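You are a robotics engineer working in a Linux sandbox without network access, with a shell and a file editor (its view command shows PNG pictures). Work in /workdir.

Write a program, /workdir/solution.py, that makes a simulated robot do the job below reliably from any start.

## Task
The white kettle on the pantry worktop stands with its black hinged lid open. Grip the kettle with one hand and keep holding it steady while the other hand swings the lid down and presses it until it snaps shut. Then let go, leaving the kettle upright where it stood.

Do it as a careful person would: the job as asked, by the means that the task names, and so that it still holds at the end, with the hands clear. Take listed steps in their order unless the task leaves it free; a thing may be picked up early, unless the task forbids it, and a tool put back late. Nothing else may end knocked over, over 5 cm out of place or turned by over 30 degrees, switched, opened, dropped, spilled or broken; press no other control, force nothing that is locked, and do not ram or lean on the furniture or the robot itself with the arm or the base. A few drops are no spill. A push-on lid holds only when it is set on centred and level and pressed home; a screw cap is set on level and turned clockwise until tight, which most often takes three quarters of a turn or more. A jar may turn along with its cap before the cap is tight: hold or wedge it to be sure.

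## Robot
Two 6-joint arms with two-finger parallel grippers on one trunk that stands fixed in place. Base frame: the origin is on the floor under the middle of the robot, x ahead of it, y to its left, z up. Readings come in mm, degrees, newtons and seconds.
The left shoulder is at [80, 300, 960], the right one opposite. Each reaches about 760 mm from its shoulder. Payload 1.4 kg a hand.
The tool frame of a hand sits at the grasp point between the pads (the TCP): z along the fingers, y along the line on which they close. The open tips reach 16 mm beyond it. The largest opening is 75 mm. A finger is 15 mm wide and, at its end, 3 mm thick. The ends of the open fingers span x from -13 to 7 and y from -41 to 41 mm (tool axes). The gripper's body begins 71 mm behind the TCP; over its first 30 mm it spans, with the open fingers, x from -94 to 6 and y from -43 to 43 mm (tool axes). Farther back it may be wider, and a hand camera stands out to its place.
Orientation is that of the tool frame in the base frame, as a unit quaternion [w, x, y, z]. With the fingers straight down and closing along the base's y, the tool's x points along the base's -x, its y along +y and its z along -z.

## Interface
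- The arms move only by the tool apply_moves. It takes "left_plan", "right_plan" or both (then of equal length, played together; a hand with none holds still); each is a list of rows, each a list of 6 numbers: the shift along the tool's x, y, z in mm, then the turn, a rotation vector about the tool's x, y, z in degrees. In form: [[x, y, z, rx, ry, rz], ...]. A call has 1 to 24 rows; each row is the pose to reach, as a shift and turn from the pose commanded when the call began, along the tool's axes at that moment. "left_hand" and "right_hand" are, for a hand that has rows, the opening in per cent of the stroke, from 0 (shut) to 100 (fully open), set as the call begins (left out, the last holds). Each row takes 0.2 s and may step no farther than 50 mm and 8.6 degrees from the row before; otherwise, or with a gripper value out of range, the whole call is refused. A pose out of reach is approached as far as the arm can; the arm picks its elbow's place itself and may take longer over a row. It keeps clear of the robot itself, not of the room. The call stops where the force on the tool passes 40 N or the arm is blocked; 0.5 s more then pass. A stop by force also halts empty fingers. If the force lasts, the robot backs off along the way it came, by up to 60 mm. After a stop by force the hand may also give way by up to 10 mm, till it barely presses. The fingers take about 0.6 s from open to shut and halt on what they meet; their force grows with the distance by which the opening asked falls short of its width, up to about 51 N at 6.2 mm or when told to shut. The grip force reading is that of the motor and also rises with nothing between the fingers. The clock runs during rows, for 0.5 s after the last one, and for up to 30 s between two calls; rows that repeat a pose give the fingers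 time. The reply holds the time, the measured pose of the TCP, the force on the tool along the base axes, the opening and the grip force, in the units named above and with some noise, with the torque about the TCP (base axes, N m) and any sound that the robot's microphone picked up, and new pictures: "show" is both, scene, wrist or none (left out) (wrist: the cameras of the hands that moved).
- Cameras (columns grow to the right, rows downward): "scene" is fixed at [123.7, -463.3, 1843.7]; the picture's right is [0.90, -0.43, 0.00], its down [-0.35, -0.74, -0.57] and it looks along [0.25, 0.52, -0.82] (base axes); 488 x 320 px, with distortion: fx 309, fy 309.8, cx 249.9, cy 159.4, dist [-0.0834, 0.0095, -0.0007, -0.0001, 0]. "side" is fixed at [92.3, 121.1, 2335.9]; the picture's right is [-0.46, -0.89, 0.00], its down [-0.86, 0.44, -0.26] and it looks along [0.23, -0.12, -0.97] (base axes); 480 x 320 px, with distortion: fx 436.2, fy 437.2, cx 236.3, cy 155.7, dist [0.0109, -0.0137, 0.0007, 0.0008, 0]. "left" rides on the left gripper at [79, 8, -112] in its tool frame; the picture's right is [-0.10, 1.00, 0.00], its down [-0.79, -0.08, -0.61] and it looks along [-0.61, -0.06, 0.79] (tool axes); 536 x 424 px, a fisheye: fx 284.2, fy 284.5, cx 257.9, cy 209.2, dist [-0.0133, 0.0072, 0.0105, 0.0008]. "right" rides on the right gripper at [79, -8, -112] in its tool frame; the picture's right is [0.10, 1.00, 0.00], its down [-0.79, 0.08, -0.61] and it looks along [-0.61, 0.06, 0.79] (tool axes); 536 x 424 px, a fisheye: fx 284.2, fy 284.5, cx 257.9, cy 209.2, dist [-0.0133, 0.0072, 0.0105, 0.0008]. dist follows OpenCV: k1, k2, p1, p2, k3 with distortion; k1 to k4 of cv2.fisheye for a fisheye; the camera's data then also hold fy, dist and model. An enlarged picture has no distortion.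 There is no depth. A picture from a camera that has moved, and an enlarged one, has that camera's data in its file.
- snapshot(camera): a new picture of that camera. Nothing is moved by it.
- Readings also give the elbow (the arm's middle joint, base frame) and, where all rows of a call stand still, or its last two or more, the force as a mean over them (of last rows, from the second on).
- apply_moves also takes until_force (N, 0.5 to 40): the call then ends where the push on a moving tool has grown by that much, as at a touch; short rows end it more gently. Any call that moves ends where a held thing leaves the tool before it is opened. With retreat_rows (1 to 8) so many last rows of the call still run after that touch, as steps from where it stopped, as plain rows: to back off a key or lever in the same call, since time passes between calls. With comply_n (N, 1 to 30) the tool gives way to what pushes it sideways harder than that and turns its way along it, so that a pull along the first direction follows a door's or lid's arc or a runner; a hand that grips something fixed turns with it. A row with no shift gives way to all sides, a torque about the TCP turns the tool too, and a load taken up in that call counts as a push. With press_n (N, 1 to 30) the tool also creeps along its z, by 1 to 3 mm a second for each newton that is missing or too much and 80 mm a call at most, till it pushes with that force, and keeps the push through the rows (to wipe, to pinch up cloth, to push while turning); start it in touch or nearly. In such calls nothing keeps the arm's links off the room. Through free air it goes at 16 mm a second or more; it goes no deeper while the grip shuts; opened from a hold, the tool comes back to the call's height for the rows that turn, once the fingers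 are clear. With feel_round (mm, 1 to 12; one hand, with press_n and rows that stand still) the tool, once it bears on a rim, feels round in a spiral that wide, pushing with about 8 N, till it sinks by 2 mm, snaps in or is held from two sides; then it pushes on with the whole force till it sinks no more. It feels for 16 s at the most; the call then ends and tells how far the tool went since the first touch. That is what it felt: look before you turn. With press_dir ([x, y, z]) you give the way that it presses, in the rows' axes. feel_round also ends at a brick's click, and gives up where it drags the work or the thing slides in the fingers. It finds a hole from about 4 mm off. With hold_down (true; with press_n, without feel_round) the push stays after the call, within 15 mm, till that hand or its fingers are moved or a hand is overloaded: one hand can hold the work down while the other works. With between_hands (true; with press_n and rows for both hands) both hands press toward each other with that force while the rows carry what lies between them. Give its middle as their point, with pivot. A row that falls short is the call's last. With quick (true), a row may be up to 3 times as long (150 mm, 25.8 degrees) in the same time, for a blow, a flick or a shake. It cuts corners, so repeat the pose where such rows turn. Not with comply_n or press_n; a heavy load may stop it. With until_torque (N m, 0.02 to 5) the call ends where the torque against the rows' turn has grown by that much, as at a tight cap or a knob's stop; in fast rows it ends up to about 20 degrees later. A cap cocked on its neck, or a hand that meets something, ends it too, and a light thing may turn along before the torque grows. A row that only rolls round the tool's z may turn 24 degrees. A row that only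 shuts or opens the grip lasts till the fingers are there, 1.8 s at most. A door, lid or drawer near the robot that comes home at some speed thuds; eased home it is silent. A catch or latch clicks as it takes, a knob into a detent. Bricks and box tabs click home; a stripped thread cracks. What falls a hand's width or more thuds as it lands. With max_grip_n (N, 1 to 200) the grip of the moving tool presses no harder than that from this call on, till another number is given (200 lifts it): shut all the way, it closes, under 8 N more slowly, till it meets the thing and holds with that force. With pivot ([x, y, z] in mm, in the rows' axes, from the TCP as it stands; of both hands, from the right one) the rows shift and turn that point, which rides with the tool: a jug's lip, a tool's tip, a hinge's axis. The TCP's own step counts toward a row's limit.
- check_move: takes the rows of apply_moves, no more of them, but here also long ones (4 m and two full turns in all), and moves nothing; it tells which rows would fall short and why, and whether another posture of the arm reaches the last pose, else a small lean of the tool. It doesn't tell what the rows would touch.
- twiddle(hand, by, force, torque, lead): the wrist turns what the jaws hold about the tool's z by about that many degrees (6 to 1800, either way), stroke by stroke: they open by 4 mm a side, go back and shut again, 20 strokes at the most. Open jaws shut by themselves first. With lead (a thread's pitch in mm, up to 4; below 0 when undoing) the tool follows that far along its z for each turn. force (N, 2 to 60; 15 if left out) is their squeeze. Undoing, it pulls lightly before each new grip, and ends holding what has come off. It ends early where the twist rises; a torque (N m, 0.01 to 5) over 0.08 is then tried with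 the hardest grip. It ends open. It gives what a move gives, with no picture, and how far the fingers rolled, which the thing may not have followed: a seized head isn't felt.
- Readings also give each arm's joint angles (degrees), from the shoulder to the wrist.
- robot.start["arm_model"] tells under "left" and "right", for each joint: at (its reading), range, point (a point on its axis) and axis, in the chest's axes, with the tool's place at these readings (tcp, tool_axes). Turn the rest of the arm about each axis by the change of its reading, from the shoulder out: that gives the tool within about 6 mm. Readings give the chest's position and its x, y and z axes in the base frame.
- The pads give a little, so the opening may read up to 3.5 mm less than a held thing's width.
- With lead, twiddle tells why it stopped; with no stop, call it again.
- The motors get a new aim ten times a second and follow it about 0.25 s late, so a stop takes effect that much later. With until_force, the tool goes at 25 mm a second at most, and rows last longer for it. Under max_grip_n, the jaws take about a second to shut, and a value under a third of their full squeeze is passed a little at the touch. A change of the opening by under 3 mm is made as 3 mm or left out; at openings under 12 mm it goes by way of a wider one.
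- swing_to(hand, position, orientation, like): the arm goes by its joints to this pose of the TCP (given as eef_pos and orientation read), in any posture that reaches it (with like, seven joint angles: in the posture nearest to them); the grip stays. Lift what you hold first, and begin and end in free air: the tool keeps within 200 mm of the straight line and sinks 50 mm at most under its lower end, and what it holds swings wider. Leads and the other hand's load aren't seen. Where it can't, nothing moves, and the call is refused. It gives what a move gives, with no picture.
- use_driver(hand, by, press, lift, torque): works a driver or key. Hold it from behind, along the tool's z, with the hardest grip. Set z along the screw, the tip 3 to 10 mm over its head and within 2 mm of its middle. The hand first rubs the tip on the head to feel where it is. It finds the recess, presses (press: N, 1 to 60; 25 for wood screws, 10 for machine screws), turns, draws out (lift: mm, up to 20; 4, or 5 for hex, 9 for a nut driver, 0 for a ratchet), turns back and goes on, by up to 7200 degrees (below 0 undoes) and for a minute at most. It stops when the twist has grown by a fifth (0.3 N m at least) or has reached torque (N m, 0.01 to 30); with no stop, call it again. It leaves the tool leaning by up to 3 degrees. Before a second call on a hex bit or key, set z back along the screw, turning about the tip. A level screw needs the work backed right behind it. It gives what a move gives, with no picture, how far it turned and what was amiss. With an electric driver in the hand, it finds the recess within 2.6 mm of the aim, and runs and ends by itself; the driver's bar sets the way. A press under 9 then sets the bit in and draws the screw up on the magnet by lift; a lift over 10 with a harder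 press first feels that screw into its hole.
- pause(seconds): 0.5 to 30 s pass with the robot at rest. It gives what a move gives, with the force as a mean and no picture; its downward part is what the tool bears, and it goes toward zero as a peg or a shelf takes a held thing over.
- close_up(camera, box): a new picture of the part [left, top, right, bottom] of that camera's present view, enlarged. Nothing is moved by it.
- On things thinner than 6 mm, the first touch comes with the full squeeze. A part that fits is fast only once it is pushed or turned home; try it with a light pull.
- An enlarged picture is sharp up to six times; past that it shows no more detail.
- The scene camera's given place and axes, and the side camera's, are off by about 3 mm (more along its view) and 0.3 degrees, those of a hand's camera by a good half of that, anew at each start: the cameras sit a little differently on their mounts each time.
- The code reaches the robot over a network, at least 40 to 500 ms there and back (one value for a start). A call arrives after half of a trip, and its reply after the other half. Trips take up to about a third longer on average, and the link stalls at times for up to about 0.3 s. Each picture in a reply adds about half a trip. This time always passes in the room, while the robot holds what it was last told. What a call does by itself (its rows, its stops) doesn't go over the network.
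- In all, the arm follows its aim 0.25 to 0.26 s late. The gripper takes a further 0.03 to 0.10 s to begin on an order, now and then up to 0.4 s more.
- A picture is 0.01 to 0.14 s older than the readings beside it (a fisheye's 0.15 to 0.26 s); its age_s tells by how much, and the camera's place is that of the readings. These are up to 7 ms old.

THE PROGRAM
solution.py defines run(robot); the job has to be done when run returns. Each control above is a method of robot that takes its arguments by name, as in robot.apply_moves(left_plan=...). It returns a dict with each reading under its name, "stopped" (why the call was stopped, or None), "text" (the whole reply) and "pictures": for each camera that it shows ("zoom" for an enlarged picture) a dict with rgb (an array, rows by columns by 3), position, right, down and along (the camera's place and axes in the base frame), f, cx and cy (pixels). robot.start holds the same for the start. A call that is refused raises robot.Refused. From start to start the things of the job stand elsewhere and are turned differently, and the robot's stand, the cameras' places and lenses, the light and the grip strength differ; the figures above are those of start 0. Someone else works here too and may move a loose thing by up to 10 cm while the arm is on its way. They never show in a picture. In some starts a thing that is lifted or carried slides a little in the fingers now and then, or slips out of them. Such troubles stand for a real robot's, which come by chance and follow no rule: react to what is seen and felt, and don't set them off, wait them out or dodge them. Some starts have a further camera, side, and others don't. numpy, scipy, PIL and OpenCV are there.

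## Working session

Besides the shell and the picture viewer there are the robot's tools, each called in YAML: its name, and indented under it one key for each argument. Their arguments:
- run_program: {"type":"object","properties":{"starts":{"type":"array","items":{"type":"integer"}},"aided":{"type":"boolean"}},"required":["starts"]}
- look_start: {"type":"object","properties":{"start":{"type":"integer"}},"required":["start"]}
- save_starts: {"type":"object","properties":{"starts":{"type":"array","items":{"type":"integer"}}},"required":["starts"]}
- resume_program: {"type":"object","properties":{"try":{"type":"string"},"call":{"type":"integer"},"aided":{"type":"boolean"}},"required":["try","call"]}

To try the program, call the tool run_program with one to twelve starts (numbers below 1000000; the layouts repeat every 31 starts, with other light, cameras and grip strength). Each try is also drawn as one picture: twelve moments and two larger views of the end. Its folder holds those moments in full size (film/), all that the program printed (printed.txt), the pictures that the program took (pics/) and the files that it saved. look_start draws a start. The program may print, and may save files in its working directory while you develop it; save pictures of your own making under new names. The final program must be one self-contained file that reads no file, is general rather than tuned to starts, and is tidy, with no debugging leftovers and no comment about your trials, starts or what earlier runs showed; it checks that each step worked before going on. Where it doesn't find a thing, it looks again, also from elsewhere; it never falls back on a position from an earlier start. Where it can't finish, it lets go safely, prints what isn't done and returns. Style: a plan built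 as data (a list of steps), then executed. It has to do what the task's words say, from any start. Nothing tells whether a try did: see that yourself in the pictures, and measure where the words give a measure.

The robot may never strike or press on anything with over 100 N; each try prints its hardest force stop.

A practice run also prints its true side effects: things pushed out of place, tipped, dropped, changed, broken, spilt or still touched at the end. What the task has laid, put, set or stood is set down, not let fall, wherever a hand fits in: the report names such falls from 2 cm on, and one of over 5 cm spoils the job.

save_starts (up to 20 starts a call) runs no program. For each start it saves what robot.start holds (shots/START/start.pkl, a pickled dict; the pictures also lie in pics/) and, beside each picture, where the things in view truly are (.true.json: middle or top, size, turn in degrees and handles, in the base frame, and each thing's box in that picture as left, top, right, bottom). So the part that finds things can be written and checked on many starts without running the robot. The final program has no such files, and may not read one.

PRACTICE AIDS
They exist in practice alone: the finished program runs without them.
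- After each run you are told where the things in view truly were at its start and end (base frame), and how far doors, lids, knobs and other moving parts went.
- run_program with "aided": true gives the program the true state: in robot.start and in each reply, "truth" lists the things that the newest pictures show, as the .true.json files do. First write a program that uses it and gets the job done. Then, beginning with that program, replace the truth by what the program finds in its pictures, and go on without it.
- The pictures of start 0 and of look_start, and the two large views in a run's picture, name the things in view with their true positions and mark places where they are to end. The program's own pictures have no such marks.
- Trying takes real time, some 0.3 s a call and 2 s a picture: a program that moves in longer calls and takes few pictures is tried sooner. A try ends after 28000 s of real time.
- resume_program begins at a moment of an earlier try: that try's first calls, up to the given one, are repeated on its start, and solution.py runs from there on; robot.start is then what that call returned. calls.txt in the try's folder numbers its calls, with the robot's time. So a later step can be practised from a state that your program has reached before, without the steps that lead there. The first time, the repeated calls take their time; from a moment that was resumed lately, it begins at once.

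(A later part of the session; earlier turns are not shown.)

```bash
cd /workdir && cat src/a_base.py src/b_kettle.py src/c_arm.py
```

```text
"""Hold the kettle by its handle with one hand and shut its lid with the other.

Lengths are in mm and angles in radians. The kettle's frame has its origin on the
worktop under the body's axis, x towards the handle and z up. A pose is a pair of a
position and a rotation matrix.
"""
import re
from functools import cached_property

import cv2
import numpy as np
from scipy import ndimage
from scipy.spatial.transform import Rotation

DEG = np.pi / 180
UP = np.array([0.0, 0.0, 1.0])
SIDES = ("left", "right")


class Trouble(Exception):
    """A step did not work out."""


# ---------------------------------------------------------------- geometry

def vec(*parts):
    return np.stack(np.broadcast_arrays(*parts), -1).astype(float)


def dot(a, b):
    return np.einsum("...i,...i->...", a, b)


def norm(a):
    return np.sqrt(dot(a, a))


def unit(a):
    return a / np.maximum(norm(a), 1e-9)[..., None]


def wrap(angle):
    return (angle + np.pi) % (2 * np.pi) - np.pi


def turn(rotvec):
    return Rotation.from_rotvec(rotvec).as_matrix()


def rotvec_of(matrix):
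    return Rotation.from_matrix(matrix).as_rotvec()


def rotate(matrix, v):
    return np.einsum("...ij,...j->...i", matrix, v)


def tool_axes(heading, dip, roll):
    """The tool pointing to `heading`, `dip` below level; with no roll its camera hangs beneath."""
    heading, dip, roll = np.broadcast_arrays(heading, dip, roll)
    z = vec(np.cos(heading) * np.cos(dip), np.sin(heading) * np.cos(dip), -np.sin(dip))
    level = vec(-np.sin(heading), np.cos(heading), 0)
    x = np.cos(roll)[..., None] * np.cross(level, z) + np.sin(roll)[..., None] * level
    return np.stack([x, np.cross(z, x), z], -1)


def segment_distance(points, a, b):
    a, ab = np.asarray(a, float), np.subtract(b, a).astype(float)
    t = np.clip((points - a) @ ab / (ab @ ab), 0, 1)
    return norm(points - a - t[..., None] * ab)


def cylinder_distance(radial, axial):
    """Signed distance from the excesses over a cylinder's radius and half length."""
    return np.hypot(np.maximum(radial, 0), np.maximum(axial, 0)) + np.minimum(np.maximum(radial, axial), 0)


def rounded(corners, radii, counts):
    """Points along a polyline whose corners are rounded off, `counts` of them on its straight parts."""
    points, last = [], corners[0]
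    t = np.linspace(0, 1, 7, endpoint=False)[:, None]
    for before, corner, after, radius, count in zip(corners, corners[1:], corners[2:], radii, counts):
        a, b = corner + radius * unit(before - corner), corner + radius * unit(after - corner)
        points += [np.linspace(last, a, count, endpoint=False), (1 - t) ** 2 * a + 2 * t * (1 - t) * corner + t * t * b]
        last = b
    return np.vstack(points + [np.linspace(last, corners[-1], counts[-1])])


def combinations(*values):
    return np.stack(np.meshgrid(*values, indexing="ij"), -1).reshape(-1, len(values))


def between(a, b, step, angle):
    """Poses on the straight way from a to b, at most `step` and `angle` apart, without a."""
    spin = rotvec_of(b[1] @ a[1].T)
    count = int(np.ceil(max(norm(b[0] - a[0]) / step, norm(spin) / angle, 1e-6)))
    return [(a[0] + t * (b[0] - a[0]), turn(t * spin) @ a[1]) for t in np.arange(1, count + 1) / count]


def backed(pose, distance):
    return pose[0] - distance * pose[1][:, 2], pose[1]


def offset_between(a, b):
    """Shift and rotation vector, in the base frame, that take pose a to pose b."""
    return np.concatenate([b[0] - a[0], rotvec_of(b[1] @ np.swapaxes(a[1], -1, -2))], -1)


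def displaced(pose, offset):
    return pose[0] + offset[..., :3], turn(offset[..., 3:]) @ pose[1]


def chained(a, b):
    """Pose b, given in the frame of pose a."""
    return a[0] + rotate(a[1], b[0]), a[1] @ b[1]


def inverse(pose):
    back = np.swapaxes(pose[1], -1, -2)
    return -rotate(back, pose[0]), back


def as_pose(offset):
    return offset[..., :3], turn(offset[..., 3:])


# ---------------------------------------------------------------- the kettle

WORKTOP = 910.0
FOOT_RADIUS, FOOT_HEIGHT, BODY_HEIGHT = 78.0, 14.3, 196.0
SPOUT = np.array([[-58, 0, 175], [-72, 0, 190]], float)
HANDLE = rounded(np.array([[66, 0, 177.8], [121, 0, 182.5], [128.7, 0, 50.3], [82, 0, 35.7]]), (33, 26), (7, 22, 7))
HANDLE_RADIUS = 11.2
GAUGE_BEARING, GAUGE_HALF_WIDTH, GAUGE_HEIGHTS = -102 * DEG, 12.3, (33.6, 144.3)
SWITCH_BEARING, SWITCH_MIDDLE, SWITCH_HALF_SIZE = -60 * DEG, np.array([112, 0, 20.7]), np.array([15, 12.7, 2.6])
HINGE = np.array([61.0, 0.0, 199.0])
LID_OPEN, LID_AJAR = 82 * DEG, 3 * DEG      # standing open, and lying on its catch
LID_MIDDLE, LID_RADIUS, LID_END = 61.4, 58.7, 104.5
KNOB = np.array([[74.3, 0, 8], [74.3, 0, 23.5]])
KNOB_RADIUS = 11.8


def wall_radius(height):
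    return 81.5 - 0.106 * height


def lid_top(out, across):
    """The height of the lid's domed top, in the lid's frame."""
    return 10.6 - 7.1 * np.minimum(np.hypot(out - LID_MIDDLE, across) / (LID_RADIUS - 2.5), 1) ** 2


def lid_axes(angle):
    """The lid's frame at the hinge: out along the lid, across it, and out of its top."""
    c, s = np.cos(angle), np.sin(angle)
    return np.stack([vec(-c, 0, s), vec(0 * c, -1, 0), vec(s, 0, c)], -1)


class Kettle:
    """Where the kettle stands, and how far points of the base frame are from its parts."""

    def __init__(self, position, yaw):
        self.position, self.yaw = np.asarray(position, float), float(wrap(yaw))
        self.axes = turn(UP * self.yaw)

    def local(self, points):
        return (points - self.position) @ self.axes

    def world(self, points):
        return points @ self.axes.T + self.position

    def on_lid(self, points, angle):
        return self.world(HINGE + rotate(lid_axes(angle), points))

    def in_lid(self, points, angle):
        return rotate(np.swapaxes(lid_axes(angle), -1, -2), self.local(points) - HINGE)

    def body_distance(self, points):
        p = self.local(points)
        wall = np.hypot(p[..., 0], p[..., 1]) - wall_radius(np.clip(p[..., 2], 0, BODY_HEIGHT))
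        body = cylinder_distance(wall, np.abs(p[..., 2] - BODY_HEIGHT / 2) - BODY_HEIGHT / 2)
        return np.minimum(body, segment_distance(p, *SPOUT) - 9)

    def switch_distance(self, points):
        p = self.local(points) @ turn(UP * SWITCH_BEARING)
        return segment_distance(p, SWITCH_MIDDLE * [0.7, 1, 1], SWITCH_MIDDLE) - 17

    def handle_distance(self, points):
        p = self.local(points)
        corners = HANDLE[[0, 9, 13, 36, 40, -1]]
        return np.min([segment_distance(p, a, b) for a, b in zip(corners, corners[1:])], 0) - HANDLE_RADIUS

    def lid_distance(self, points, angle):
        out, across, height = np.moveaxis(self.in_lid(points, angle), -1, 0)
        beyond = np.maximum(np.hypot(out - LID_MIDDLE, across) - LID_RADIUS, out - LID_END)
        return cylinder_distance(beyond, np.maximum(height - lid_top(out, across), -6 - height))

    def knob_distance(self, points, angle):
        return segment_distance(self.in_lid(points, angle), KNOB[0], KNOB[1] - 5 * UP) - KNOB_RADIUS

    def distance(self, points, angle):
        return np.min([self.body_distance(points), self.switch_distance(points), self.handle_distance(points),
                       self.lid_distance(points, angle), self.knob_distance(points, angle)], 0)

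# ---------------------------------------------------------------- the arms

FINGERTIP = np.array([1.0, 0.0, 11.0])      # middle of the shut fingers' end, in the tool frame
FINGERTIP_RADIUS = 6.0
STROKE = 75.0
STIFFNESS = np.array([80e3, 80e3, 80e3, 10e3, 10e3, 10e3])      # of the joints, N mm a radian
# Balls (x, y, z, radius) that fill a finger, y from its pad outwards, and the rest of the left hand.
FINGER_BALLS = np.array([
    [2, 2, 12, 4], [-7, 2, 12, 4], [2, 3, -3, 4], [-10, 3, -3, 4], [-22, 3, -4, 4],
    [0, 7, -21, 7], [-20, 7, -21, 7], [-40, 6, -23, 6], [-4, 11, -40, 11], [-30, 11, -40, 11],
    [-58, 9, -42, 9], [-7, 14, -58, 14], [-44, 14, -58, 14], [-80, 14, -60, 14]], float)
PALM_BALLS = np.array(
    [[x, y, -84, 16] for x in (-9, -44, -79) for y in (-28, 0, 28)]
    + [[-44, 0, z, 32] for z in (-105, -135, -165, -190)] + [[-72, 0, -100, 22]]
    + [[x, 4, -125, 9] for x in (0, 22, 44, 64)] + [[86, 9, -121, 17]], float)
FINGER_COUNT = 2 * len(FINGER_BALLS)


class Arm:
    """Kinematics and bulk of one arm.

    Its joints here are: heading of the arm's plane, rise of the upper arm, bend of the
    elbow, and the wrist's pitch, yaw and roll. All methods take batches.
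    """

    def __init__(self, side, start):
        model = start["arm_model"][side]
        chest = np.array(start["chest axes"], float).T
        points = np.array(model["point"]) @ chest.T + start["chest position"]
        tcp = chest @ model["tcp"] + start["chest position"]
        axes = chest @ np.array(model["tool_axes"]).T
        wrist = points[6] + axes[:, 2] * ((points[5] - points[6]) @ axes[:, 2])
        self.side = side
        self.root = np.array([points[0, 0], points[0, 1], points[1, 2]])
        self.lengths = (norm(points[1] - self.root), norm(points[3] - points[1]),
                        norm(points[4] - points[3]), norm(wrist - points[4]))
        self.offset = (tcp - wrist) @ axes
        used = [0, 1, 3, 4, 5, 6]
        ranges = np.radians(np.array(model["range"])[used] - np.array(model["at"])[used, None])
        mirror = 1 if side == "right" else -1
        signs = np.array([mirror, -1, 1, 1, -mirror, mirror])
        self.palm = PALM_BALLS * [1, -mirror, 1, 1]
        self.limits = np.sort(self.solve(tcp, axes)[0][:, None] + signs[:, None] * ranges, axis=1)

    def solve(self, position, axes):
        """Joints for a pose of the tool, and the reach that is left."""
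        out, upper, fore, neck = self.lengths
        wrist = position - rotate(axes, self.offset) - self.root
        heading = np.arctan2(wrist[..., 1], wrist[..., 0])
        ahead, left = vec(np.cos(heading), np.sin(heading), 0), vec(-np.sin(heading), np.cos(heading), 0)
        x, z = axes[..., 0], axes[..., 2]
        yaw = np.arcsin(np.clip(dot(z, left), -1, 1))
        slope = np.arctan2(z[..., 2], dot(z, ahead))
        r, h = dot(wrist, ahead) - out - neck * np.cos(slope), wrist[..., 2] - neck * np.sin(slope)
        span = np.hypot(r, h)
        bend = np.arccos(np.clip((span ** 2 - upper ** 2 - fore ** 2) / (2 * upper * fore), -1, 1))
        rise = np.arctan2(h, r) + np.arctan2(fore * np.sin(bend), upper + fore * np.cos(bend))
        under = np.sin(slope)[..., None] * ahead - np.cos(slope)[..., None] * UP
        roll = np.arctan2(dot(x, np.cross(z, under)), dot(x, under))
        return vec(heading, rise, bend, wrap(rise - bend - slope), yaw, roll), upper + fore - span

    def chain(self, joints):
        """Shoulder, elbow, forearm's end, wrist and wrist motor, and the tool's pose."""
        out, upper, fore, neck = self.lengths
        heading, rise, bend, pitch, yaw, roll = np.moveaxis(joints, -1, 0)

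        def along(slope):
            return vec(np.cos(heading) * np.cos(slope), np.sin(heading) * np.cos(slope), np.sin(slope))

        shoulder = self.root + out * along(0 * rise)
        elbow = shoulder + upper * along(rise)
        cuff = elbow + fore * along(rise - bend)
        forward, under = along(rise - bend - pitch), along(rise - bend - pitch - np.pi / 2)
        wrist = cuff + neck * forward
        z = np.cos(yaw)[..., None] * forward + np.sin(yaw)[..., None] * np.cross(forward, under)
        x = np.cos(roll)[..., None] * under + np.sin(roll)[..., None] * np.cross(z, under)
        axes = np.stack([x, np.cross(z, x), z], -1)
        knuckle = elbow + 55 * along(rise - bend + 75 * DEG)
        return (shoulder, elbow, knuckle, cuff, wrist, wrist - 65 * under), (wrist + rotate(axes, self.offset), axes)

    def pose(self, joints):
        return self.chain(joints)[1]

    def room(self, joints):
        """The angle left to the nearest joint limit."""
        return np.minimum(joints - self.limits[:, 0], self.limits[:, 1] - joints).min(-1)

    def preload(self, joints):
        """How far to command the soft joints on, for each newton that the fingertip is to press down."""
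        position, axes = self.pose(joints[..., None, :] + 1e-4 * np.eye(7, 6, -1))
        heights = (position + rotate(axes, FINGERTIP))[..., 2]
        return (heights[..., :1] - heights[..., 1:]) / 1e-4 / STIFFNESS

    def balls(self, joints, opening):
        """Centres and radii of balls that fill the arm, the fingers first."""
        (shoulder, elbow, knuckle, cuff, wrist, motor), (position, axes) = self.chain(joints)
        finger = FINGER_BALLS + [0, opening / 2, 0, 0]
        hand = np.vstack([finger, finger * [1, -1, 1, 1], self.palm])
        links = [(motor, 40), ((motor + cuff) / 2, 30), (cuff, 42), (elbow, 48), (knuckle, 45)]
        links += [(knuckle + t * (cuff - knuckle), 38) for t in (0.2, 0.4, 0.6, 0.8)]
        links += [(shoulder + t * (elbow - shoulder), 40) for t in (0.3, 0.55, 0.8)]
        centres = np.concatenate([position[..., None, :] + hand[:, :3] @ np.swapaxes(axes, -1, -2),
                                  np.stack([centre for centre, _ in links], -2)], -2)
        return centres, np.concatenate([hand[:, 3], [radius for _, radius in links]])

FINGER_ONE, FINGER_TWO = np.arange(FINGER_COUNT).reshape(2, -1)
LINKS = FINGER_COUNT + len(PALM_BALLS)
CONVEX_GROUPS = (FINGER_ONE, FINGER_TWO, FINGER_COUNT + np.arange(9), FINGER_COUNT + np.arange(9, 14),
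                 FINGER_COUNT + np.arange(14, 19), LINKS + np.arange(3), LINKS + np.array([2, 4, 5, 6, 7, 8]),
                 LINKS + np.array([3, 4]), LINKS + np.array([3, 9, 10, 11]))
```

```bash
cd /workdir && cat src/i_job.py
```

```text
# ---------------------------------------------------------------- the job

# Where the left tool looks out from (x, y, z, heading, dip), well clear of the worktop; mirrored for the right.
LOOKOUTS = ((245, 235, 1135, -31, 45), (290, 230, 1200, -12, 35), (300, 310, 1110, -45, 33))
HALTS = (260, 130, 55, 0)           # how far before its goal a travelling hand stops to look
GRIP_FORCE = 30.0
HANDLE_WIDTHS = (17.0, 29.0)        # what the opening reads with the handle between the pads
LID_LOW = 14 * DEG
PRESS_FORCES = (14, 21, 28, 35)
ATTEMPTS = 5


def lookout_pose(side, lookout):
    x, y, z, heading, dip = lookout
    mirror = 1 if side == "left" else -1
    return vec(x, mirror * y, z), tool_axes(mirror * heading * DEG, dip * DEG, 0)


class Job:
    """What is known of the scene, and the steps of the job."""

    def __init__(self, robot):
        self.station = Station(robot)
        self.hands = {side: Hand(self.station, side) for side in SIDES}
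        self.cameras = [*SIDES, *(name for name in robot.start["pictures"] if name not in SIDES)]
        self.kettle = self.lid = self.clutter = None
        self.holder = self.closer = self.grip = self.stroke = None
        self.trail = []             # the holding hand's moves since it left its lookout
        self.closer_out = False
        self.latched = False

    # ---- looking

    def other(self, hand):
        return self.hands[SIDES[1 - SIDES.index(hand.side)]]

    def view(self, camera):
        """A new picture, with the arms masked."""
        picture = self.station.call("snapshot", camera=camera)["pictures"][camera]
        view = View(picture, self.hands[camera].reading if camera in SIDES else None)
        target = WORK_AREA.mean(0) if self.kettle is None else self.kettle.position + 100 * UP
        for side, hand in self.hands.items():
            if side == camera:
                centres, radii = hand.arm.balls(hand.arm.solve(*hand.reading)[0], hand.opening)
                for group in CONVEX_GROUPS[:4]:
                    view.cover(centres[group], radii[group] + 2)
                continue
            centres, radii = hand.balls()
            if camera in SIDES:
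                centres = chained(chained(view.mount, inverse(self.hands[camera].pose)), (centres, np.eye(3)))[0]
            for group in CONVEX_GROUPS:
                if norm(centres[group] - view.position).min() < norm(target - view.position) + 60:
                    view.cover(centres[group], radii[group] + 8)
        return view

    def locate(self, lid_angles):
        """Finds the kettle with all cameras, from one lookout after the other."""
        for lookout in LOOKOUTS:
            for side, hand in self.hands.items():
                goal = hand.arm.solve(*lookout_pose(side, lookout))[0]
                if norm(goal - hand.joints) > 15 * DEG:
                    hand.move(zip(*hand.arm.pose(joint_path([hand.joints, goal], 8))), opening=STROKE)
            found = find_kettle([self.view(camera) for camera in self.cameras], lid_angles)
            if found:
                return found
        raise Trouble("the kettle is not to be seen")

    def take_bearings(self, hand, lid_angles):
        """Corrects the hand's bias by its own camera, if that shows the kettle, and tells the lid's angle."""
        view, drift = self.view(hand.side), HAND_DOUBT * min(0.25 + hand.blind / 300, 1)
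        fits = {angle: lock_on(view, self.kettle, angle, KNOWN[:4], hand.bias, drift) for angle in lid_angles}
        angle = max(fits, key=lambda angle: fits[angle].evidence)
        if fits[angle].quality > FAIR_FIT and fits[angle].evidence > 14:
            hand.bias, hand.blind, self.lid = fits[angle].bias, 0.0, angle

    def check_unmoved(self):
        """The idle hand's camera keeps watch on the kettle until it is held."""
        fit = lock_on(self.view(self.closer.side), self.kettle, self.lid, np.array([25, 25, 1, 8 * DEG]),
                      self.closer.bias, 0.05 * HAND_DOUBT)
        shift, turned = norm(fit.kettle.position - self.kettle.position), abs(wrap(fit.kettle.yaw - self.kettle.yaw))
        if fit.count > 60 and (fit.quality < FAIR_FIT or shift > 15 or turned > 10 * DEG):
            raise Trouble("the kettle is no longer where it was")

    # ---- getting about

    def route(self, hand, goal, opening):
        """Poses that take the hand to the goal, round the kettle, the other things and the other arm."""
        other = self.other(hand).balls()

        def clearance(balls):
            centres, radii = balls
            things = np.minimum(self.clutter.distance(centres), centres[..., 2] - WORKTOP)
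            return vec((self.kettle.distance(centres, self.lid) - radii).min(-1), (things - radii).min(-1),
                       gap_between(balls, other))

        path, intrusion = find_route(hand.arm, hand.joints, hand.arm.solve(*goal)[0], opening, clearance)
        if intrusion > 0:
            raise Trouble(f"there is no free way for the {hand.side} hand")
        return list(zip(*hand.arm.pose(path)))

    def advance(self, hand, poses, **options):
        """Moves a hand on, and looks."""
        if hand is self.holder:
            self.trail.append(([hand.pose] + poses, hand.bias, options))
        hand.move(poses, **options)
        if hand is self.holder:
            self.check_unmoved()
        self.take_bearings(hand, [self.lid])

    def travel(self, hand, goal, opening):
        """Brings a hand to the goal in ever shorter hops."""
        for halt in HALTS:
            poses = self.route(hand, goal, opening)
            lengths = way_lengths([hand.pose] + poses)
            if lengths.sum() > 1.4 * halt:
                if hand.blind > 2 * halt + 120:
                    raise Trouble(f"the {hand.side} hand's camera does not show the kettle")
                last = np.argmin(np.abs(lengths.sum() - np.cumsum(lengths) - halt))
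                self.advance(hand, poses[:last + 1], step=15 + halt / 12)
        hand.settle(goal)

    def check_grip(self):
        if not (HANDLE_WIDTHS[0] < self.holder.opening < HANDLE_WIDTHS[1] and self.holder.squeeze > 0.4 * GRIP_FORCE):
            raise Trouble(f"the handle is not in the grip, which is {self.holder.opening} mm wide")

    def on_lid(self, angle):
        return stroke_pose(self.kettle, self.stroke, np.array(angle))

    # ---- the steps

    def raise_hands(self):
        for hand in self.hands.values():
            position, axes = hand.pose
            if position[2] < WORKTOP + 70:
                hand.move([(vec(*position[:2], WORKTOP + 75), axes)])

    def survey(self):
        self.lid, fits = self.locate((LID_OPEN, LID_AJAR))
        self.kettle = fits[0].kettle
        for hand, fit in zip(self.hands.values(), fits):
            hand.bias, hand.blind = fit.bias, 0.0
        self.clutter = Clutter(fits, self.lid)

    def choose(self):
        options = [(*choose_plan(hand.arm, self.other(hand).arm, self.kettle, self.clutter), hand) for hand in self.hands.values()]
        cost, self.grip, self.stroke, self.holder = min(options, key=lambda option: option[0])
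        self.closer = self.other(self.holder)
        if cost > HOPELESS:
            raise Trouble("the handle and the lid cannot both be reached")

    def reach_handle(self):
        goal = grip_pose(self.kettle, self.grip)
        self.check_unmoved()
        self.holder.set_fingers(GRIP_OPENING)
        self.travel(self.holder, backed(goal, APPROACH[-1]), GRIP_OPENING)
        for distance in APPROACH[-2::-1]:
            if self.holder.blind > 60:
                raise Trouble("the handle is lost from sight")
            self.advance(self.holder, [backed(goal, distance)], step=8.0)
            self.holder.settle(backed(goal, distance))

    def grip_handle(self):
        self.holder.set_fingers(0, max_grip_n=GRIP_FORCE)
        self.holder.set_fingers(0)
        self.check_grip()

    def reach_lid(self):
        self.closer.set_fingers(0)
        self.closer_out = True
        self.travel(self.closer, self.on_lid(BEHIND_LID), 0)

    def swing_lid(self):
        self.check_grip()
        self.station.clicks = 0
        self.closer.move([self.on_lid(angle) for angle in np.linspace(BEHIND_LID, LID_LOW, 12)], step=12.0)
        self.take_bearings(self.closer, (LID_AJAR, LID_LOW, LID_OPEN))
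        if self.lid == LID_OPEN:
            raise Trouble("the lid has not come down")

    def press_lid(self):
        self.closer.settle(self.on_lid(LID_LOW))
        self.closer.move([self.on_lid(LID_AJAR)], step=6.0)
        for force in PRESS_FORCES:
            self.check_grip()
            self.closer.press_down(force)
            if self.station.clicks:
                self.latched, self.lid = True, 0.0
                return
        raise Trouble("the lid does not snap shut")

    def withdraw_closer(self):
        if self.closer_out:
            position, axes = self.closer.pose
            self.closer.move([(position + 25 * UP, axes)], step=12.0)
            self.closer.move(self.route(self.closer, lookout_pose(self.closer.side, LOOKOUTS[0]), 0))
            self.closer.set_fingers(STROKE)
            self.closer_out = False

    def withdraw_holder(self):
        if self.trail:
            self.holder.set_fingers(GRIP_OPENING)
            while self.trail:
                poses, self.holder.bias, options = self.trail[-1]
                nearest = np.argmin([norm(position - self.holder.pose[0]) for position, _ in poses])
                self.holder.move(poses[max(nearest - 1, 0)::-1], **options)
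                self.trail.pop()
            self.holder.set_fingers(STROKE)

    def inspect(self):
        lid, fits = self.locate((0.0, LID_OPEN))
        if lid == LID_OPEN:
            self.latched = False
            raise Trouble("the lid stands open again")
        if norm(fits[0].kettle.position - self.kettle.position) > 30:
            print("The kettle has shifted on the worktop.")


PLAN = [
    ("raise the hands", Job.raise_hands),
    ("find the kettle and the things round it", Job.survey),
    ("choose the hands, the grip and the stroke", Job.choose),
    ("reach for the handle", Job.reach_handle),
    ("grip the handle", Job.grip_handle),
    ("reach behind the lid", Job.reach_lid),
    ("swing the lid down", Job.swing_lid),
    ("press the lid until it snaps", Job.press_lid),
    ("take the pressing hand away", Job.withdraw_closer),
    ("let go of the handle", Job.withdraw_holder),
    ("see that the kettle stands shut", Job.inspect),
]
RETREAT = [
    ("take the pressing hand away", Job.withdraw_closer),
    ("let go of the handle", Job.withdraw_holder),
]


def carry_out(job, steps):
    """Runs the steps in their order; gives the names of those that are not done."""
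    for index, (name, action) in enumerate(steps):
        try:
            action(job)
        except Trouble as trouble:
            print(f"Could not {name}: {trouble}.")
            return [name for name, _ in steps[index:]]
    return []


def run(robot):
    job = Job(robot)
    for _ in range(ATTEMPTS):
        undone = carry_out(job, PLAN)
        if not undone:
            print("The lid is shut and the hands are clear.")
            return
        for step in RETREAT:
            carry_out(job, [step])
        if job.latched:
            print("The lid is shut.")
            return
    print("Not done:", "; ".join(undone))
```

```bash
cd /workdir && cat src/d_shape.py src/e_sight.py
```

```text
# ---------------------------------------------------------------- the kettle's outline

ROUND_PARTS = ("body", "foot", "rim", "lip")          # these look alike from all sides
PARTS = ROUND_PARTS + ("gauge", "handle", "switch", "lid", "knob")
AT_ORIGIN = Kettle([0, 0, 0], 0)


def circle(count):
    return np.linspace(0, 2 * np.pi, count, endpoint=False)


def revolved(profile, count):
    radius, height = np.asarray(profile, float).T[:, :, None]
    return vec(radius * np.cos(circle(count)), radius * np.sin(circle(count)), height)


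def on_wall(bearing, height, inset=0.0):
    spout = 21.8 * np.exp(-(wrap(bearing - np.pi) / 0.3) ** 2) * np.clip((height - 147.5) / 46, 0, 1) ** 2
    radius = wall_radius(height) + spout - inset
    return vec(radius * np.cos(bearing), radius * np.sin(bearing), height)


def with_normals(points):
    """A grid of points, closed along its second axis, and its outward normals."""
    normals = unit(np.cross(np.roll(points, -1, 1) - np.roll(points, 1, 1), np.gradient(points, axis=0)))
    return points, normals * np.sign(dot(normals, points - points.mean(1, keepdims=True)).sum())


def kettle_surfaces():
    """The parts that show by their silhouettes; the lid and its knob are in the lid's frame."""
    outward = np.cross(unit(np.gradient(HANDLE, axis=0)), [0, 1, 0])[:, None]
    section = revolved([[HANDLE_RADIUS, 0]], 24)
    handle = HANDLE[:, None] + section[..., :1] * outward + section * [0, 1, 0]

    skirt = [[50.6, -6.2], [52.6, -6.2], [53.6, -5.2], [53.6, -3.2]]
    brim = [[56.9, -1.6], [58.2, -0.6], [LID_RADIUS, 0.9], [57.9, 2.7]]
    dome = [[r, lid_top(LID_MIDDLE, r)] for r in (56, 50, 39, 25, 11)]
    lid = revolved(skirt + brim + dome, 72)
    inset = np.minimum(0.8 * (LID_RADIUS - norm(lid[..., :2])), 9)
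    lid[..., 0] = np.minimum(lid[..., 0] + LID_MIDDLE, LID_END - inset)

    t = np.linspace(-1.3, 1.45, 8)
    knob = revolved(vec(KNOB_RADIUS * np.cos(t) ** 0.7, 5.6 * np.sin(t)), 20) + KNOB[1]
    paddle = revolved(vec(0.85 + 0.15 * np.cos(t), np.sin(t)), 24)
    paddle[..., :2] *= (norm(paddle[..., :2]) / (paddle[..., :2] ** 8).sum(-1) ** 0.125)[..., None]
    switch = (paddle * SWITCH_HALF_SIZE + SWITCH_MIDDLE) @ turn(UP * SWITCH_BEARING).T
    body = on_wall(circle(96), np.linspace(18, 162, 30)[:, None])
    return {part: with_normals(points) for part, points in
            dict(body=body, handle=handle, lid=lid, knob=knob, switch=switch).items()}


def kettle_borders():
    """Lines between light and dark: part, points, the way to the light side, and where they face."""
    around = circle(96)
    radial = vec(np.cos(around), np.sin(around), 0)
    borders = [("foot", FOOT_RADIUS * radial + FOOT_HEIGHT * UP, UP, radial),
               ("foot", FOOT_RADIUS * radial, -UP, radial),
               ("rim", on_wall(around, 192.5, 2.3), -UP, radial),
               ("lip", on_wall(around, 193.0, 1.8), radial, UP)]
    facing, sideways = turn(UP * GAUGE_BEARING).T[:2]
    half = GAUGE_HALF_WIDTH * sideways
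    heights, across = np.linspace(GAUGE_HEIGHTS[0] + 4, GAUGE_HEIGHTS[1] - 4, 18), np.array([[-0.7], [0], [0.7]])
    for sign, height in zip((-1, 1), GAUGE_HEIGHTS):
        borders += [("gauge", on_wall(GAUGE_BEARING, heights) + sign * half, sign * sideways, facing),
                    ("gauge", on_wall(GAUGE_BEARING, height) + across * half, sign * UP, facing)]
    return borders


SURFACES, BORDERS = kettle_surfaces(), kettle_borders()


def silhouette(points, normals, eye):
    """Where a surface turns away from the eye: points and normals."""
    facing = dot(normals, eye - points)
    both = np.concatenate([points, normals], -1)
    found = []
    for a, b, fa, fb in ((both, np.roll(both, 1, 1), facing, np.roll(facing, 1, 1)),
                         (both[1:], both[:-1], facing[1:], facing[:-1])):
        cross = fa * fb < 0
        found.append(a[cross] + (fa[cross] / (fa[cross] - fb[cross]))[:, None] * (b[cross] - a[cross]))
    found = np.vstack(found)
    return found[:, :3], unit(found[:, 3:])


def hidden(points, eye, lid_angle):
    """Which points of the kettle's frame its own body, handle or lid hide from the eye."""
    rays = points[:, None] + np.geomspace(6, 220, 20)[:, None] * unit(eye - points)[:, None]
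    hit = np.minimum(AT_ORIGIN.body_distance(rays), AT_ORIGIN.handle_distance(rays)) < -3
    start, end = AT_ORIGIN.in_lid(points, lid_angle), AT_ORIGIN.in_lid(eye, lid_angle)
    share = start[:, 2] / (start[:, 2] - end[2])
    through = start + share[:, None] * (end - start)
    behind_lid = (share > 0) & (np.hypot(through[:, 0] - LID_MIDDLE, through[:, 1]) < LID_RADIUS - 3)
    return hit.any(1) | (behind_lid & (through[:, 0] < LID_END - 3))


def outline(eye, lid_angle):
    """The edges that face `eye`, in the kettle's frame: points, tangents, the ways to the light
    side, and the index of each one's part."""
    rows = []
    for part, (points, normals) in SURFACES.items():
        if part in ("lid", "knob"):
            points, normals = AT_ORIGIN.on_lid(points, lid_angle), normals @ lid_axes(lid_angle).T
        points, normals = silhouette(points, normals, eye)
        rows.append((points, unit(np.cross(normals, eye - points)), -normals if part == "body" else normals, part))
    for part, points, lighter, facing in BORDERS:
        if part != "lip" or lid_angle > 30 * DEG:
            seen = dot(facing, unit(eye - points)) > (0.3 if part == "lip" else 0.15)
            rows.append((points[seen], unit(np.gradient(points, axis=0))[seen],
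                         np.broadcast_to(lighter, points.shape)[seen], part))
    parts = np.concatenate([np.full(len(row[0]), PARTS.index(row[3])) for row in rows])
    return (*(np.vstack([row[i] for row in rows]) for i in range(3)), parts)


# ---------------------------------------------------------------- seeing

HAND_DOUBT = np.array([11, 11, 11, 3 * DEG, 3 * DEG, 4 * DEG])       # how far a tool may be off its reading
MOUNT_DOUBT = np.array([3, 3, 5, 0.3 * DEG, 0.3 * DEG, 0.3 * DEG])   # and a fixed camera off its given pose
KNOWN = np.full(6, 1e-4)
PLAIN_FIT = 0.55            # mean support of an outline that surely lies on the kettle
FAIR_FIT = 0.4              # and what will do where the kettle is expected


class View:
    """One picture with its camera's model, and a mask of what the robot hides in it.

    `mount` is the pose, as read, of what carries the camera: a tool, or the camera itself.
    A bias is the shift and turn, in the mount's axes, from there to where it truly is.
    """

    def __init__(self, picture, mount=None):
        self.picture = picture
        self.position = np.asarray(picture["position"], float)
        axes = np.stack([picture["right"], picture["down"], picture["along"]], -1).astype(float)
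        self.on_hand = mount is not None
        self.mount = mount if self.on_hand else (self.position, axes)
        self.seat = chained(inverse(self.mount), (self.position, axes))
        self.doubt = HAND_DOUBT if self.on_hand else MOUNT_DOUBT
        self.focal = np.array([picture["f"], picture.get("fy", picture["f"])], float)
        self.centre = np.array([picture["cx"], picture["cy"]], float)
        grey = picture["rgb"].astype(np.float32).mean(2)
        self.tone = cv2.GaussianBlur((grey / max(np.percentile(grey, 97), 40)) ** 0.7, (0, 0), 0.8).astype(np.float32)
        self.usable = np.zeros(grey.shape, np.uint8)
        self.usable[3:-3, 3:-3] = 1
        if picture.get("model") == "fisheye":
            rows, columns = np.indices(grey.shape)
            self.usable[np.hypot(columns - self.centre[0], rows - self.centre[1]) > 1.05 * self.focal[0]] = 0

    def camera(self, bias=np.zeros(6)):
        return chained(chained(self.mount, as_pose(bias)), self.seat)

    def camera_at(self, kettle, shift, bias):
        """The camera's pose in the frame of the kettle, once that is shifted by x, y, z and yaw."""
        placed = (kettle.position + shift[..., :3], turn((kettle.yaw + shift[..., 3:]) * UP))
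        return chained(inverse(placed), self.camera(bias))

    def project(self, points, camera=None):
        """Pixels of points, seen from a camera posed in their frame; both may be batches."""
        position, axes = camera or self.camera()
        x, y, z = np.moveaxis((points - position[..., None, :]) @ axes, -1, 0)
        model, k = self.picture.get("model"), self.picture.get("dist")
        if model == "fisheye":
            r = np.hypot(x, y) + 1e-9
            t = np.minimum(np.arctan2(r, z), 1.7)
            scale = t * (1 + t * t * (k[0] + t * t * (k[1] + t * t * (k[2] + t * t * k[3])))) / r
            return vec(x * scale, y * scale) * self.focal + self.centre
        x, y = x / np.maximum(z, 1), y / np.maximum(z, 1)
        if k is not None:
            r2 = np.minimum(x * x + y * y, 1.5)
            scale = 1 + r2 * (k[0] + r2 * (k[1] + r2 * k[4]))
            x, y = (x * scale + 2 * k[2] * x * y + k[3] * (r2 + 2 * x * x),
                    y * scale + 2 * k[3] * x * y + k[2] * (r2 + 2 * y * y))
        return vec(x, y) * self.focal + self.centre

    def lookup(self, image, pixels, layers=...):
        """The nearest values of an image, zero where the view is of no use."""
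        height, width = self.usable.shape
        column = np.clip(np.rint(pixels[..., 0]), 0, width - 1).astype(int)
        row = np.clip(np.rint(pixels[..., 1]), 0, height - 1).astype(int)
        return image[layers, row, column] * self.usable[row, column]

    def shows(self, pixels):
        return self.lookup(self.usable, pixels) > 0

    def cover(self, centres, radii):
        """Masks the hull of some balls."""
        points = (centres[:, None] + radii[:, None, None] * unit(combinations(*[[-1, 0, 1]] * 3))).reshape(-1, 3)
        points = points[unit(points - self.position) @ self.picture["along"] > 0.15]
        if len(points) > 2:
            hull = cv2.convexHull(np.rint(np.clip(self.project(points), -3000, 3000)).astype(np.int32))
            cv2.fillConvexPoly(self.usable, hull, 0)

    @cached_property
    def slopes(self):
        return np.dstack([cv2.Sobel(self.tone, cv2.CV_32F, *order, scale=0.125) for order in ((1, 0), (0, 1))])

    @cached_property
    def edge_maps(self):
        """For 16 directions, how clearly the picture brightens that way at or near each pixel."""
        strength, direction = clearness(norm(self.slopes)), np.arctan2(self.slopes[..., 1], self.slopes[..., 0])
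        radius = 4 if self.on_hand else 2
        maps = []
        for angle in circle(16):
            aligned = np.clip((np.cos(direction - np.float32(angle)) - 0.82) / 0.12, 0, 1)
            maps.append(cv2.GaussianBlur(cv2.dilate(strength * aligned, disc(radius)), (0, 0), 0.8 * radius + 0.4))
        return np.array(maps)


def disc(radius):
    return cv2.getStructuringElement(cv2.MORPH_ELLIPSE, (2 * round(radius) + 1,) * 2)


def clearness(slope):
    """From 0 for no edge to 1 for a plain one, by the change of tone in a pixel."""
    return np.clip((slope - 0.006) / 0.04, 0, 1)


def direction_index(vectors):
    return np.rint(np.arctan2(vectors[..., 1], vectors[..., 0]) * 8 / np.pi).astype(int) % 16


class Edges:
    """The kettle's edges that a view should show from one pose of its camera, evenly spread."""

    def __init__(self, view, camera, lid_angle, spacing=4.0):
        points, tangents, lighter, parts = outline(camera[0], lid_angle)
        pixels, ahead, aside = (view.project(points + step, camera) for step in (0, 0.2 * tangents, 0.2 * lighter))
        normals = unit((ahead - pixels)[:, ::-1] * [1, -1])
        normals *= np.where(dot(normals, aside - pixels) < 0, -1, 1)[:, None]
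        directions = direction_index(normals)
        cells = np.column_stack([pixels // spacing, directions // 4]).astype(np.int64) @ [1 << 24, 1 << 8, 1]
        keep = np.unique(cells, return_index=True)[1]
        keep = keep[~hidden(points[keep], camera[0], lid_angle)]
        self.view, self.points, self.parts = view, points[keep], parts[keep]
        self.pixels, self.normals, self.directions = pixels[keep], normals[keep], directions[keep]

    def rough_scores(self, cameras):
        """How near the edges come to those of the picture from each of these camera poses."""
        pixels = self.view.project(self.points, cameras)
        return self.view.lookup(self.view.edge_maps, pixels, self.directions).mean(-1)

    def match(self, reach):
        """Looks along each normal for the edge: its offset in pixels, and how clear it is."""
        offsets = np.arange(-reach - 1, reach + 1.01, 0.5)
        line = self.pixels[:, None] + offsets[:, None] * self.normals[:, None]
        tangents = (self.normals[:, ::-1] * [1, -1])[:, None]
        profile = np.mean([cv2.remap(self.view.tone, (line + s * tangents).astype(np.float32), None, cv2.INTER_LINEAR,
                                     borderMode=cv2.BORDER_REPLICATE) for s in (-1, 0, 1)], 0)
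        slope = profile[:, 2:] - profile[:, :-2]
        before, here, after = slope[:, :-2], slope[:, 1:-1], slope[:, 2:]
        peaks = (here >= before) & (here > after) & self.view.shows(line[:, 2:-2])
        merit = peaks * np.sqrt(np.maximum(here, 0)) * np.exp(-(offsets[2:-2] / reach) ** 2)
        best = np.arange(len(merit)), merit.argmax(1)
        curve = np.minimum(before[best] - 2 * here[best] + after[best], -1e-6)
        found = offsets[2:-2][best[1]] + 0.25 * np.clip((before[best] - after[best]) / curve, -1, 1)
        return found, clearness(here[best]) * peaks[best] * self.view.shows(self.pixels)


class Fit:
    """How well a view bears out the kettle's outline, point by point."""

    def __init__(self, view, kettle, lid_angle, shift, bias):
        self.kettle = Kettle(kettle.position + shift[:3], kettle.yaw + shift[3])
        self.view, self.bias, self.camera = view, bias, view.camera(bias)
        edges = Edges(view, view.camera_at(kettle, shift, bias), lid_angle)
        found, clear = edges.match(3)
        seen = view.shows(edges.pixels)
        self.support, self.parts = (np.sqrt(clear) * np.exp(-0.5 * (found / 1.5) ** 2))[seen], edges.parts[seen]
        self.count = len(self.support)
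        self.quality = self.support.sum() / (self.count + 10)
        self.evidence = (self.support - 0.3).sum()


def align(views, kettle, lid_angle, guess, spread, start, reaches):
    """Moves the kettle's edges onto those of the pictures.

    The unknowns are the kettle's shift and then each view's bias. `guess` and `spread` say what
    is known of them, and `reaches` how many pixels far each round looks for an edge.
    """
    x = np.array(start, float)
    for reach in reaches:
        probes = x + 1e-3 * np.diag(spread)
        rows, misses, weights = [], [], []
        for i, view in enumerate(views):
            own = slice(4 + 6 * i, 10 + 6 * i)
            edges = Edges(view, view.camera_at(kettle, x[:4], x[own]), lid_angle)
            probed = view.project(edges.points, view.camera_at(kettle, probes[:, :4], probes[:, own]))
            found, clear = edges.match(reach)
            rows.append(1e3 * dot(probed - edges.pixels, edges.normals).T)
            misses.append(found)
            weights.append(0.1 * clear)
        rows, misses, weights = np.vstack(rows), np.concatenate(misses), np.concatenate(weights)
        step, scale = np.zeros(len(x)), max(0.3 * reach, 0.8)
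        for width in (3, 2, 1.5, 1, 1):
            trust = weights / (1 + ((misses - rows @ step) / (width * scale)) ** 2) ** 2
            step = np.linalg.solve(rows.T @ (trust[:, None] * rows) + np.eye(len(x)),
                                   rows.T @ (trust * misses) - (x - guess) / spread)
        x = x + step * spread
    return x


def lock_on(view, kettle, lid_angle, shift_doubt, bias, bias_doubt):
    """The best fit of one view, searching round the kettle and the bias as they are supposed to be."""
    guess, spread = np.concatenate([np.zeros(4), bias]), np.concatenate([shift_doubt, bias_doubt])
    edges = Edges(view, view.camera_at(kettle, guess[:4], bias), lid_angle, spacing=9.0)
    random = np.random.default_rng(0)
    trials, starts = guess + spread * random.normal(size=(2500, 10)), [guess]
    for shrink in (0.3, 0.12, 0):
        scores = edges.rough_scores(view.camera_at(kettle, trials[:, :4], trials[:, 4:]))
        leaders = trials[np.argsort(0.003 * norm((trials - guess) / spread) ** 2 - scores)[:25]]
        trials = np.vstack([leaders, np.repeat(leaders, 40, 0) + shrink * spread * random.normal(size=(1000, 10))])
        starts += list(leaders[:2 if shrink else 1])
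    ends = [align([view], kettle, lid_angle, guess, spread, start, (14, 10, 7, 5, 4, 3)) for start in starts]
    return max((Fit(view, kettle, lid_angle, x[:4], x[4:]) for x in ends), key=lambda fit: fit.evidence)


# ---------------------------------------------------------------- finding the kettle

WORK_AREA = np.array([[300, -400, WORKTOP], [800, 400, WORKTOP + 310]])      # within reach of both hands


def likely_places(view, lid_angle, count):
    """Where the view shows something like the kettle's round parts, the likeliest first."""
    (near, right, _), (far, left, _) = WORK_AREA
    heights = np.arange(-42, 43, 14) if view.on_hand else np.zeros(1)
    step = 12 if view.on_hand else 7
    places = combinations(np.arange(near, far, step), np.arange(right, left, step), WORKTOP + heights)
    middles = view.project(places + 100 * UP)
    to_eye = view.position - places
    away = np.hypot(to_eye[:, 0], to_eye[:, 1])
    band = np.where(norm(to_eye) > 220, np.arctan2(to_eye[:, 2], away) // (6 * DEG), np.nan)
    scores = np.zeros(len(places))
    for members in (np.flatnonzero(band == value) for value in np.unique(band[~np.isnan(band)])):
        eye = vec(np.median(away[members]), 0, np.median(to_eye[members, 2]))
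        points, tangents, lighter, parts = outline(eye, lid_angle)
        keep = np.flatnonzero(parts < len(ROUND_PARTS))[::3]
        across = np.cross(tangents[keep], eye - points[keep])
        across = unit(across * np.sign(dot(across, lighter[keep]))[:, None])
        facing = turn(-np.arctan2(to_eye[members, 1], to_eye[members, 0])[:, None] * UP)
        pixels, aside = (view.project(places[members, None] + p @ facing) for p in (points[keep], points[keep] + across))
        found = view.lookup(view.edge_maps, pixels, direction_index(aside - pixels))
        scores[members] = found.sum(1) / (0.5 * view.shows(pixels).sum(1) + 0.5 * len(keep))
    for _ in range(count):
        best = np.argmax(scores)
        yield places[best]
        scores[norm(middles - middles[best]) < 35 * view.focal[0] / norm(to_eye[best])] = -1


def sightings(view, lid_angle):
    """Kettles that one view plainly shows."""
    rough = []
    for place in likely_places(view, lid_angle, 5):
        for yaw in circle(24):
            camera = view.camera_at(Kettle(place, yaw), np.zeros(4), np.zeros(6))
            rough.append((Edges(view, camera, lid_angle, 7.0).rough_scores(camera), Kettle(place, yaw)))
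    fits = []
    for _, kettle in sorted(rough, key=lambda entry: -entry[0])[:4]:
        doubt = np.array([15, 15, 8, 9 * DEG])
        found = lock_on(view, kettle, lid_angle, doubt, np.zeros(6), view.doubt).kettle
        level = Kettle([*found.position[:2], WORKTOP], found.yaw)
        fits.append(lock_on(view, level, lid_angle, doubt * [1, 1, 0.3, 0.6], np.zeros(6), view.doubt))
    return [fit.kettle for fit in sorted(fits, key=lambda fit: -fit.evidence)[:2] if fit.quality > 0.45]


def fit_together(views, kettle, lid_angle):
    """The fit of every view to one kettle, which is placed to suit them all."""
    loose = np.array([12, 12, 12, 0, 0, 0])
    biases = [lock_on(view, kettle, lid_angle, KNOWN[:4], np.zeros(6), np.maximum(view.doubt, loose)).bias for view in views]
    guess = np.concatenate([[0, 0, WORKTOP - kettle.position[2], 0], np.zeros(6 * len(views))])
    spread = np.concatenate([[40, 40, 4, 15 * DEG]] + [view.doubt for view in views])
    x = align(views, kettle, lid_angle, guess, spread, np.concatenate([np.zeros(4)] + biases), (8, 6, 5, 4, 3))
    return [Fit(view, kettle, lid_angle, x[:4], bias) for view, bias in zip(views, x[4:].reshape(-1, 6))]


def find_kettle(views, lid_angles):
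    """The lid's angle and the views' fits, if two of them agree on a kettle."""
    for view in views:
        options = [(angle, fit_together(views, kettle, angle))
                   for kettle in sightings(view, lid_angles[0]) for angle in lid_angles]
        options = [option for option in options if sum(fit.quality > PLAIN_FIT for fit in option[1]) >= 2]
        if options:
            return max(options, key=lambda option: sum(fit.evidence for fit in option[1]))
    return None
```

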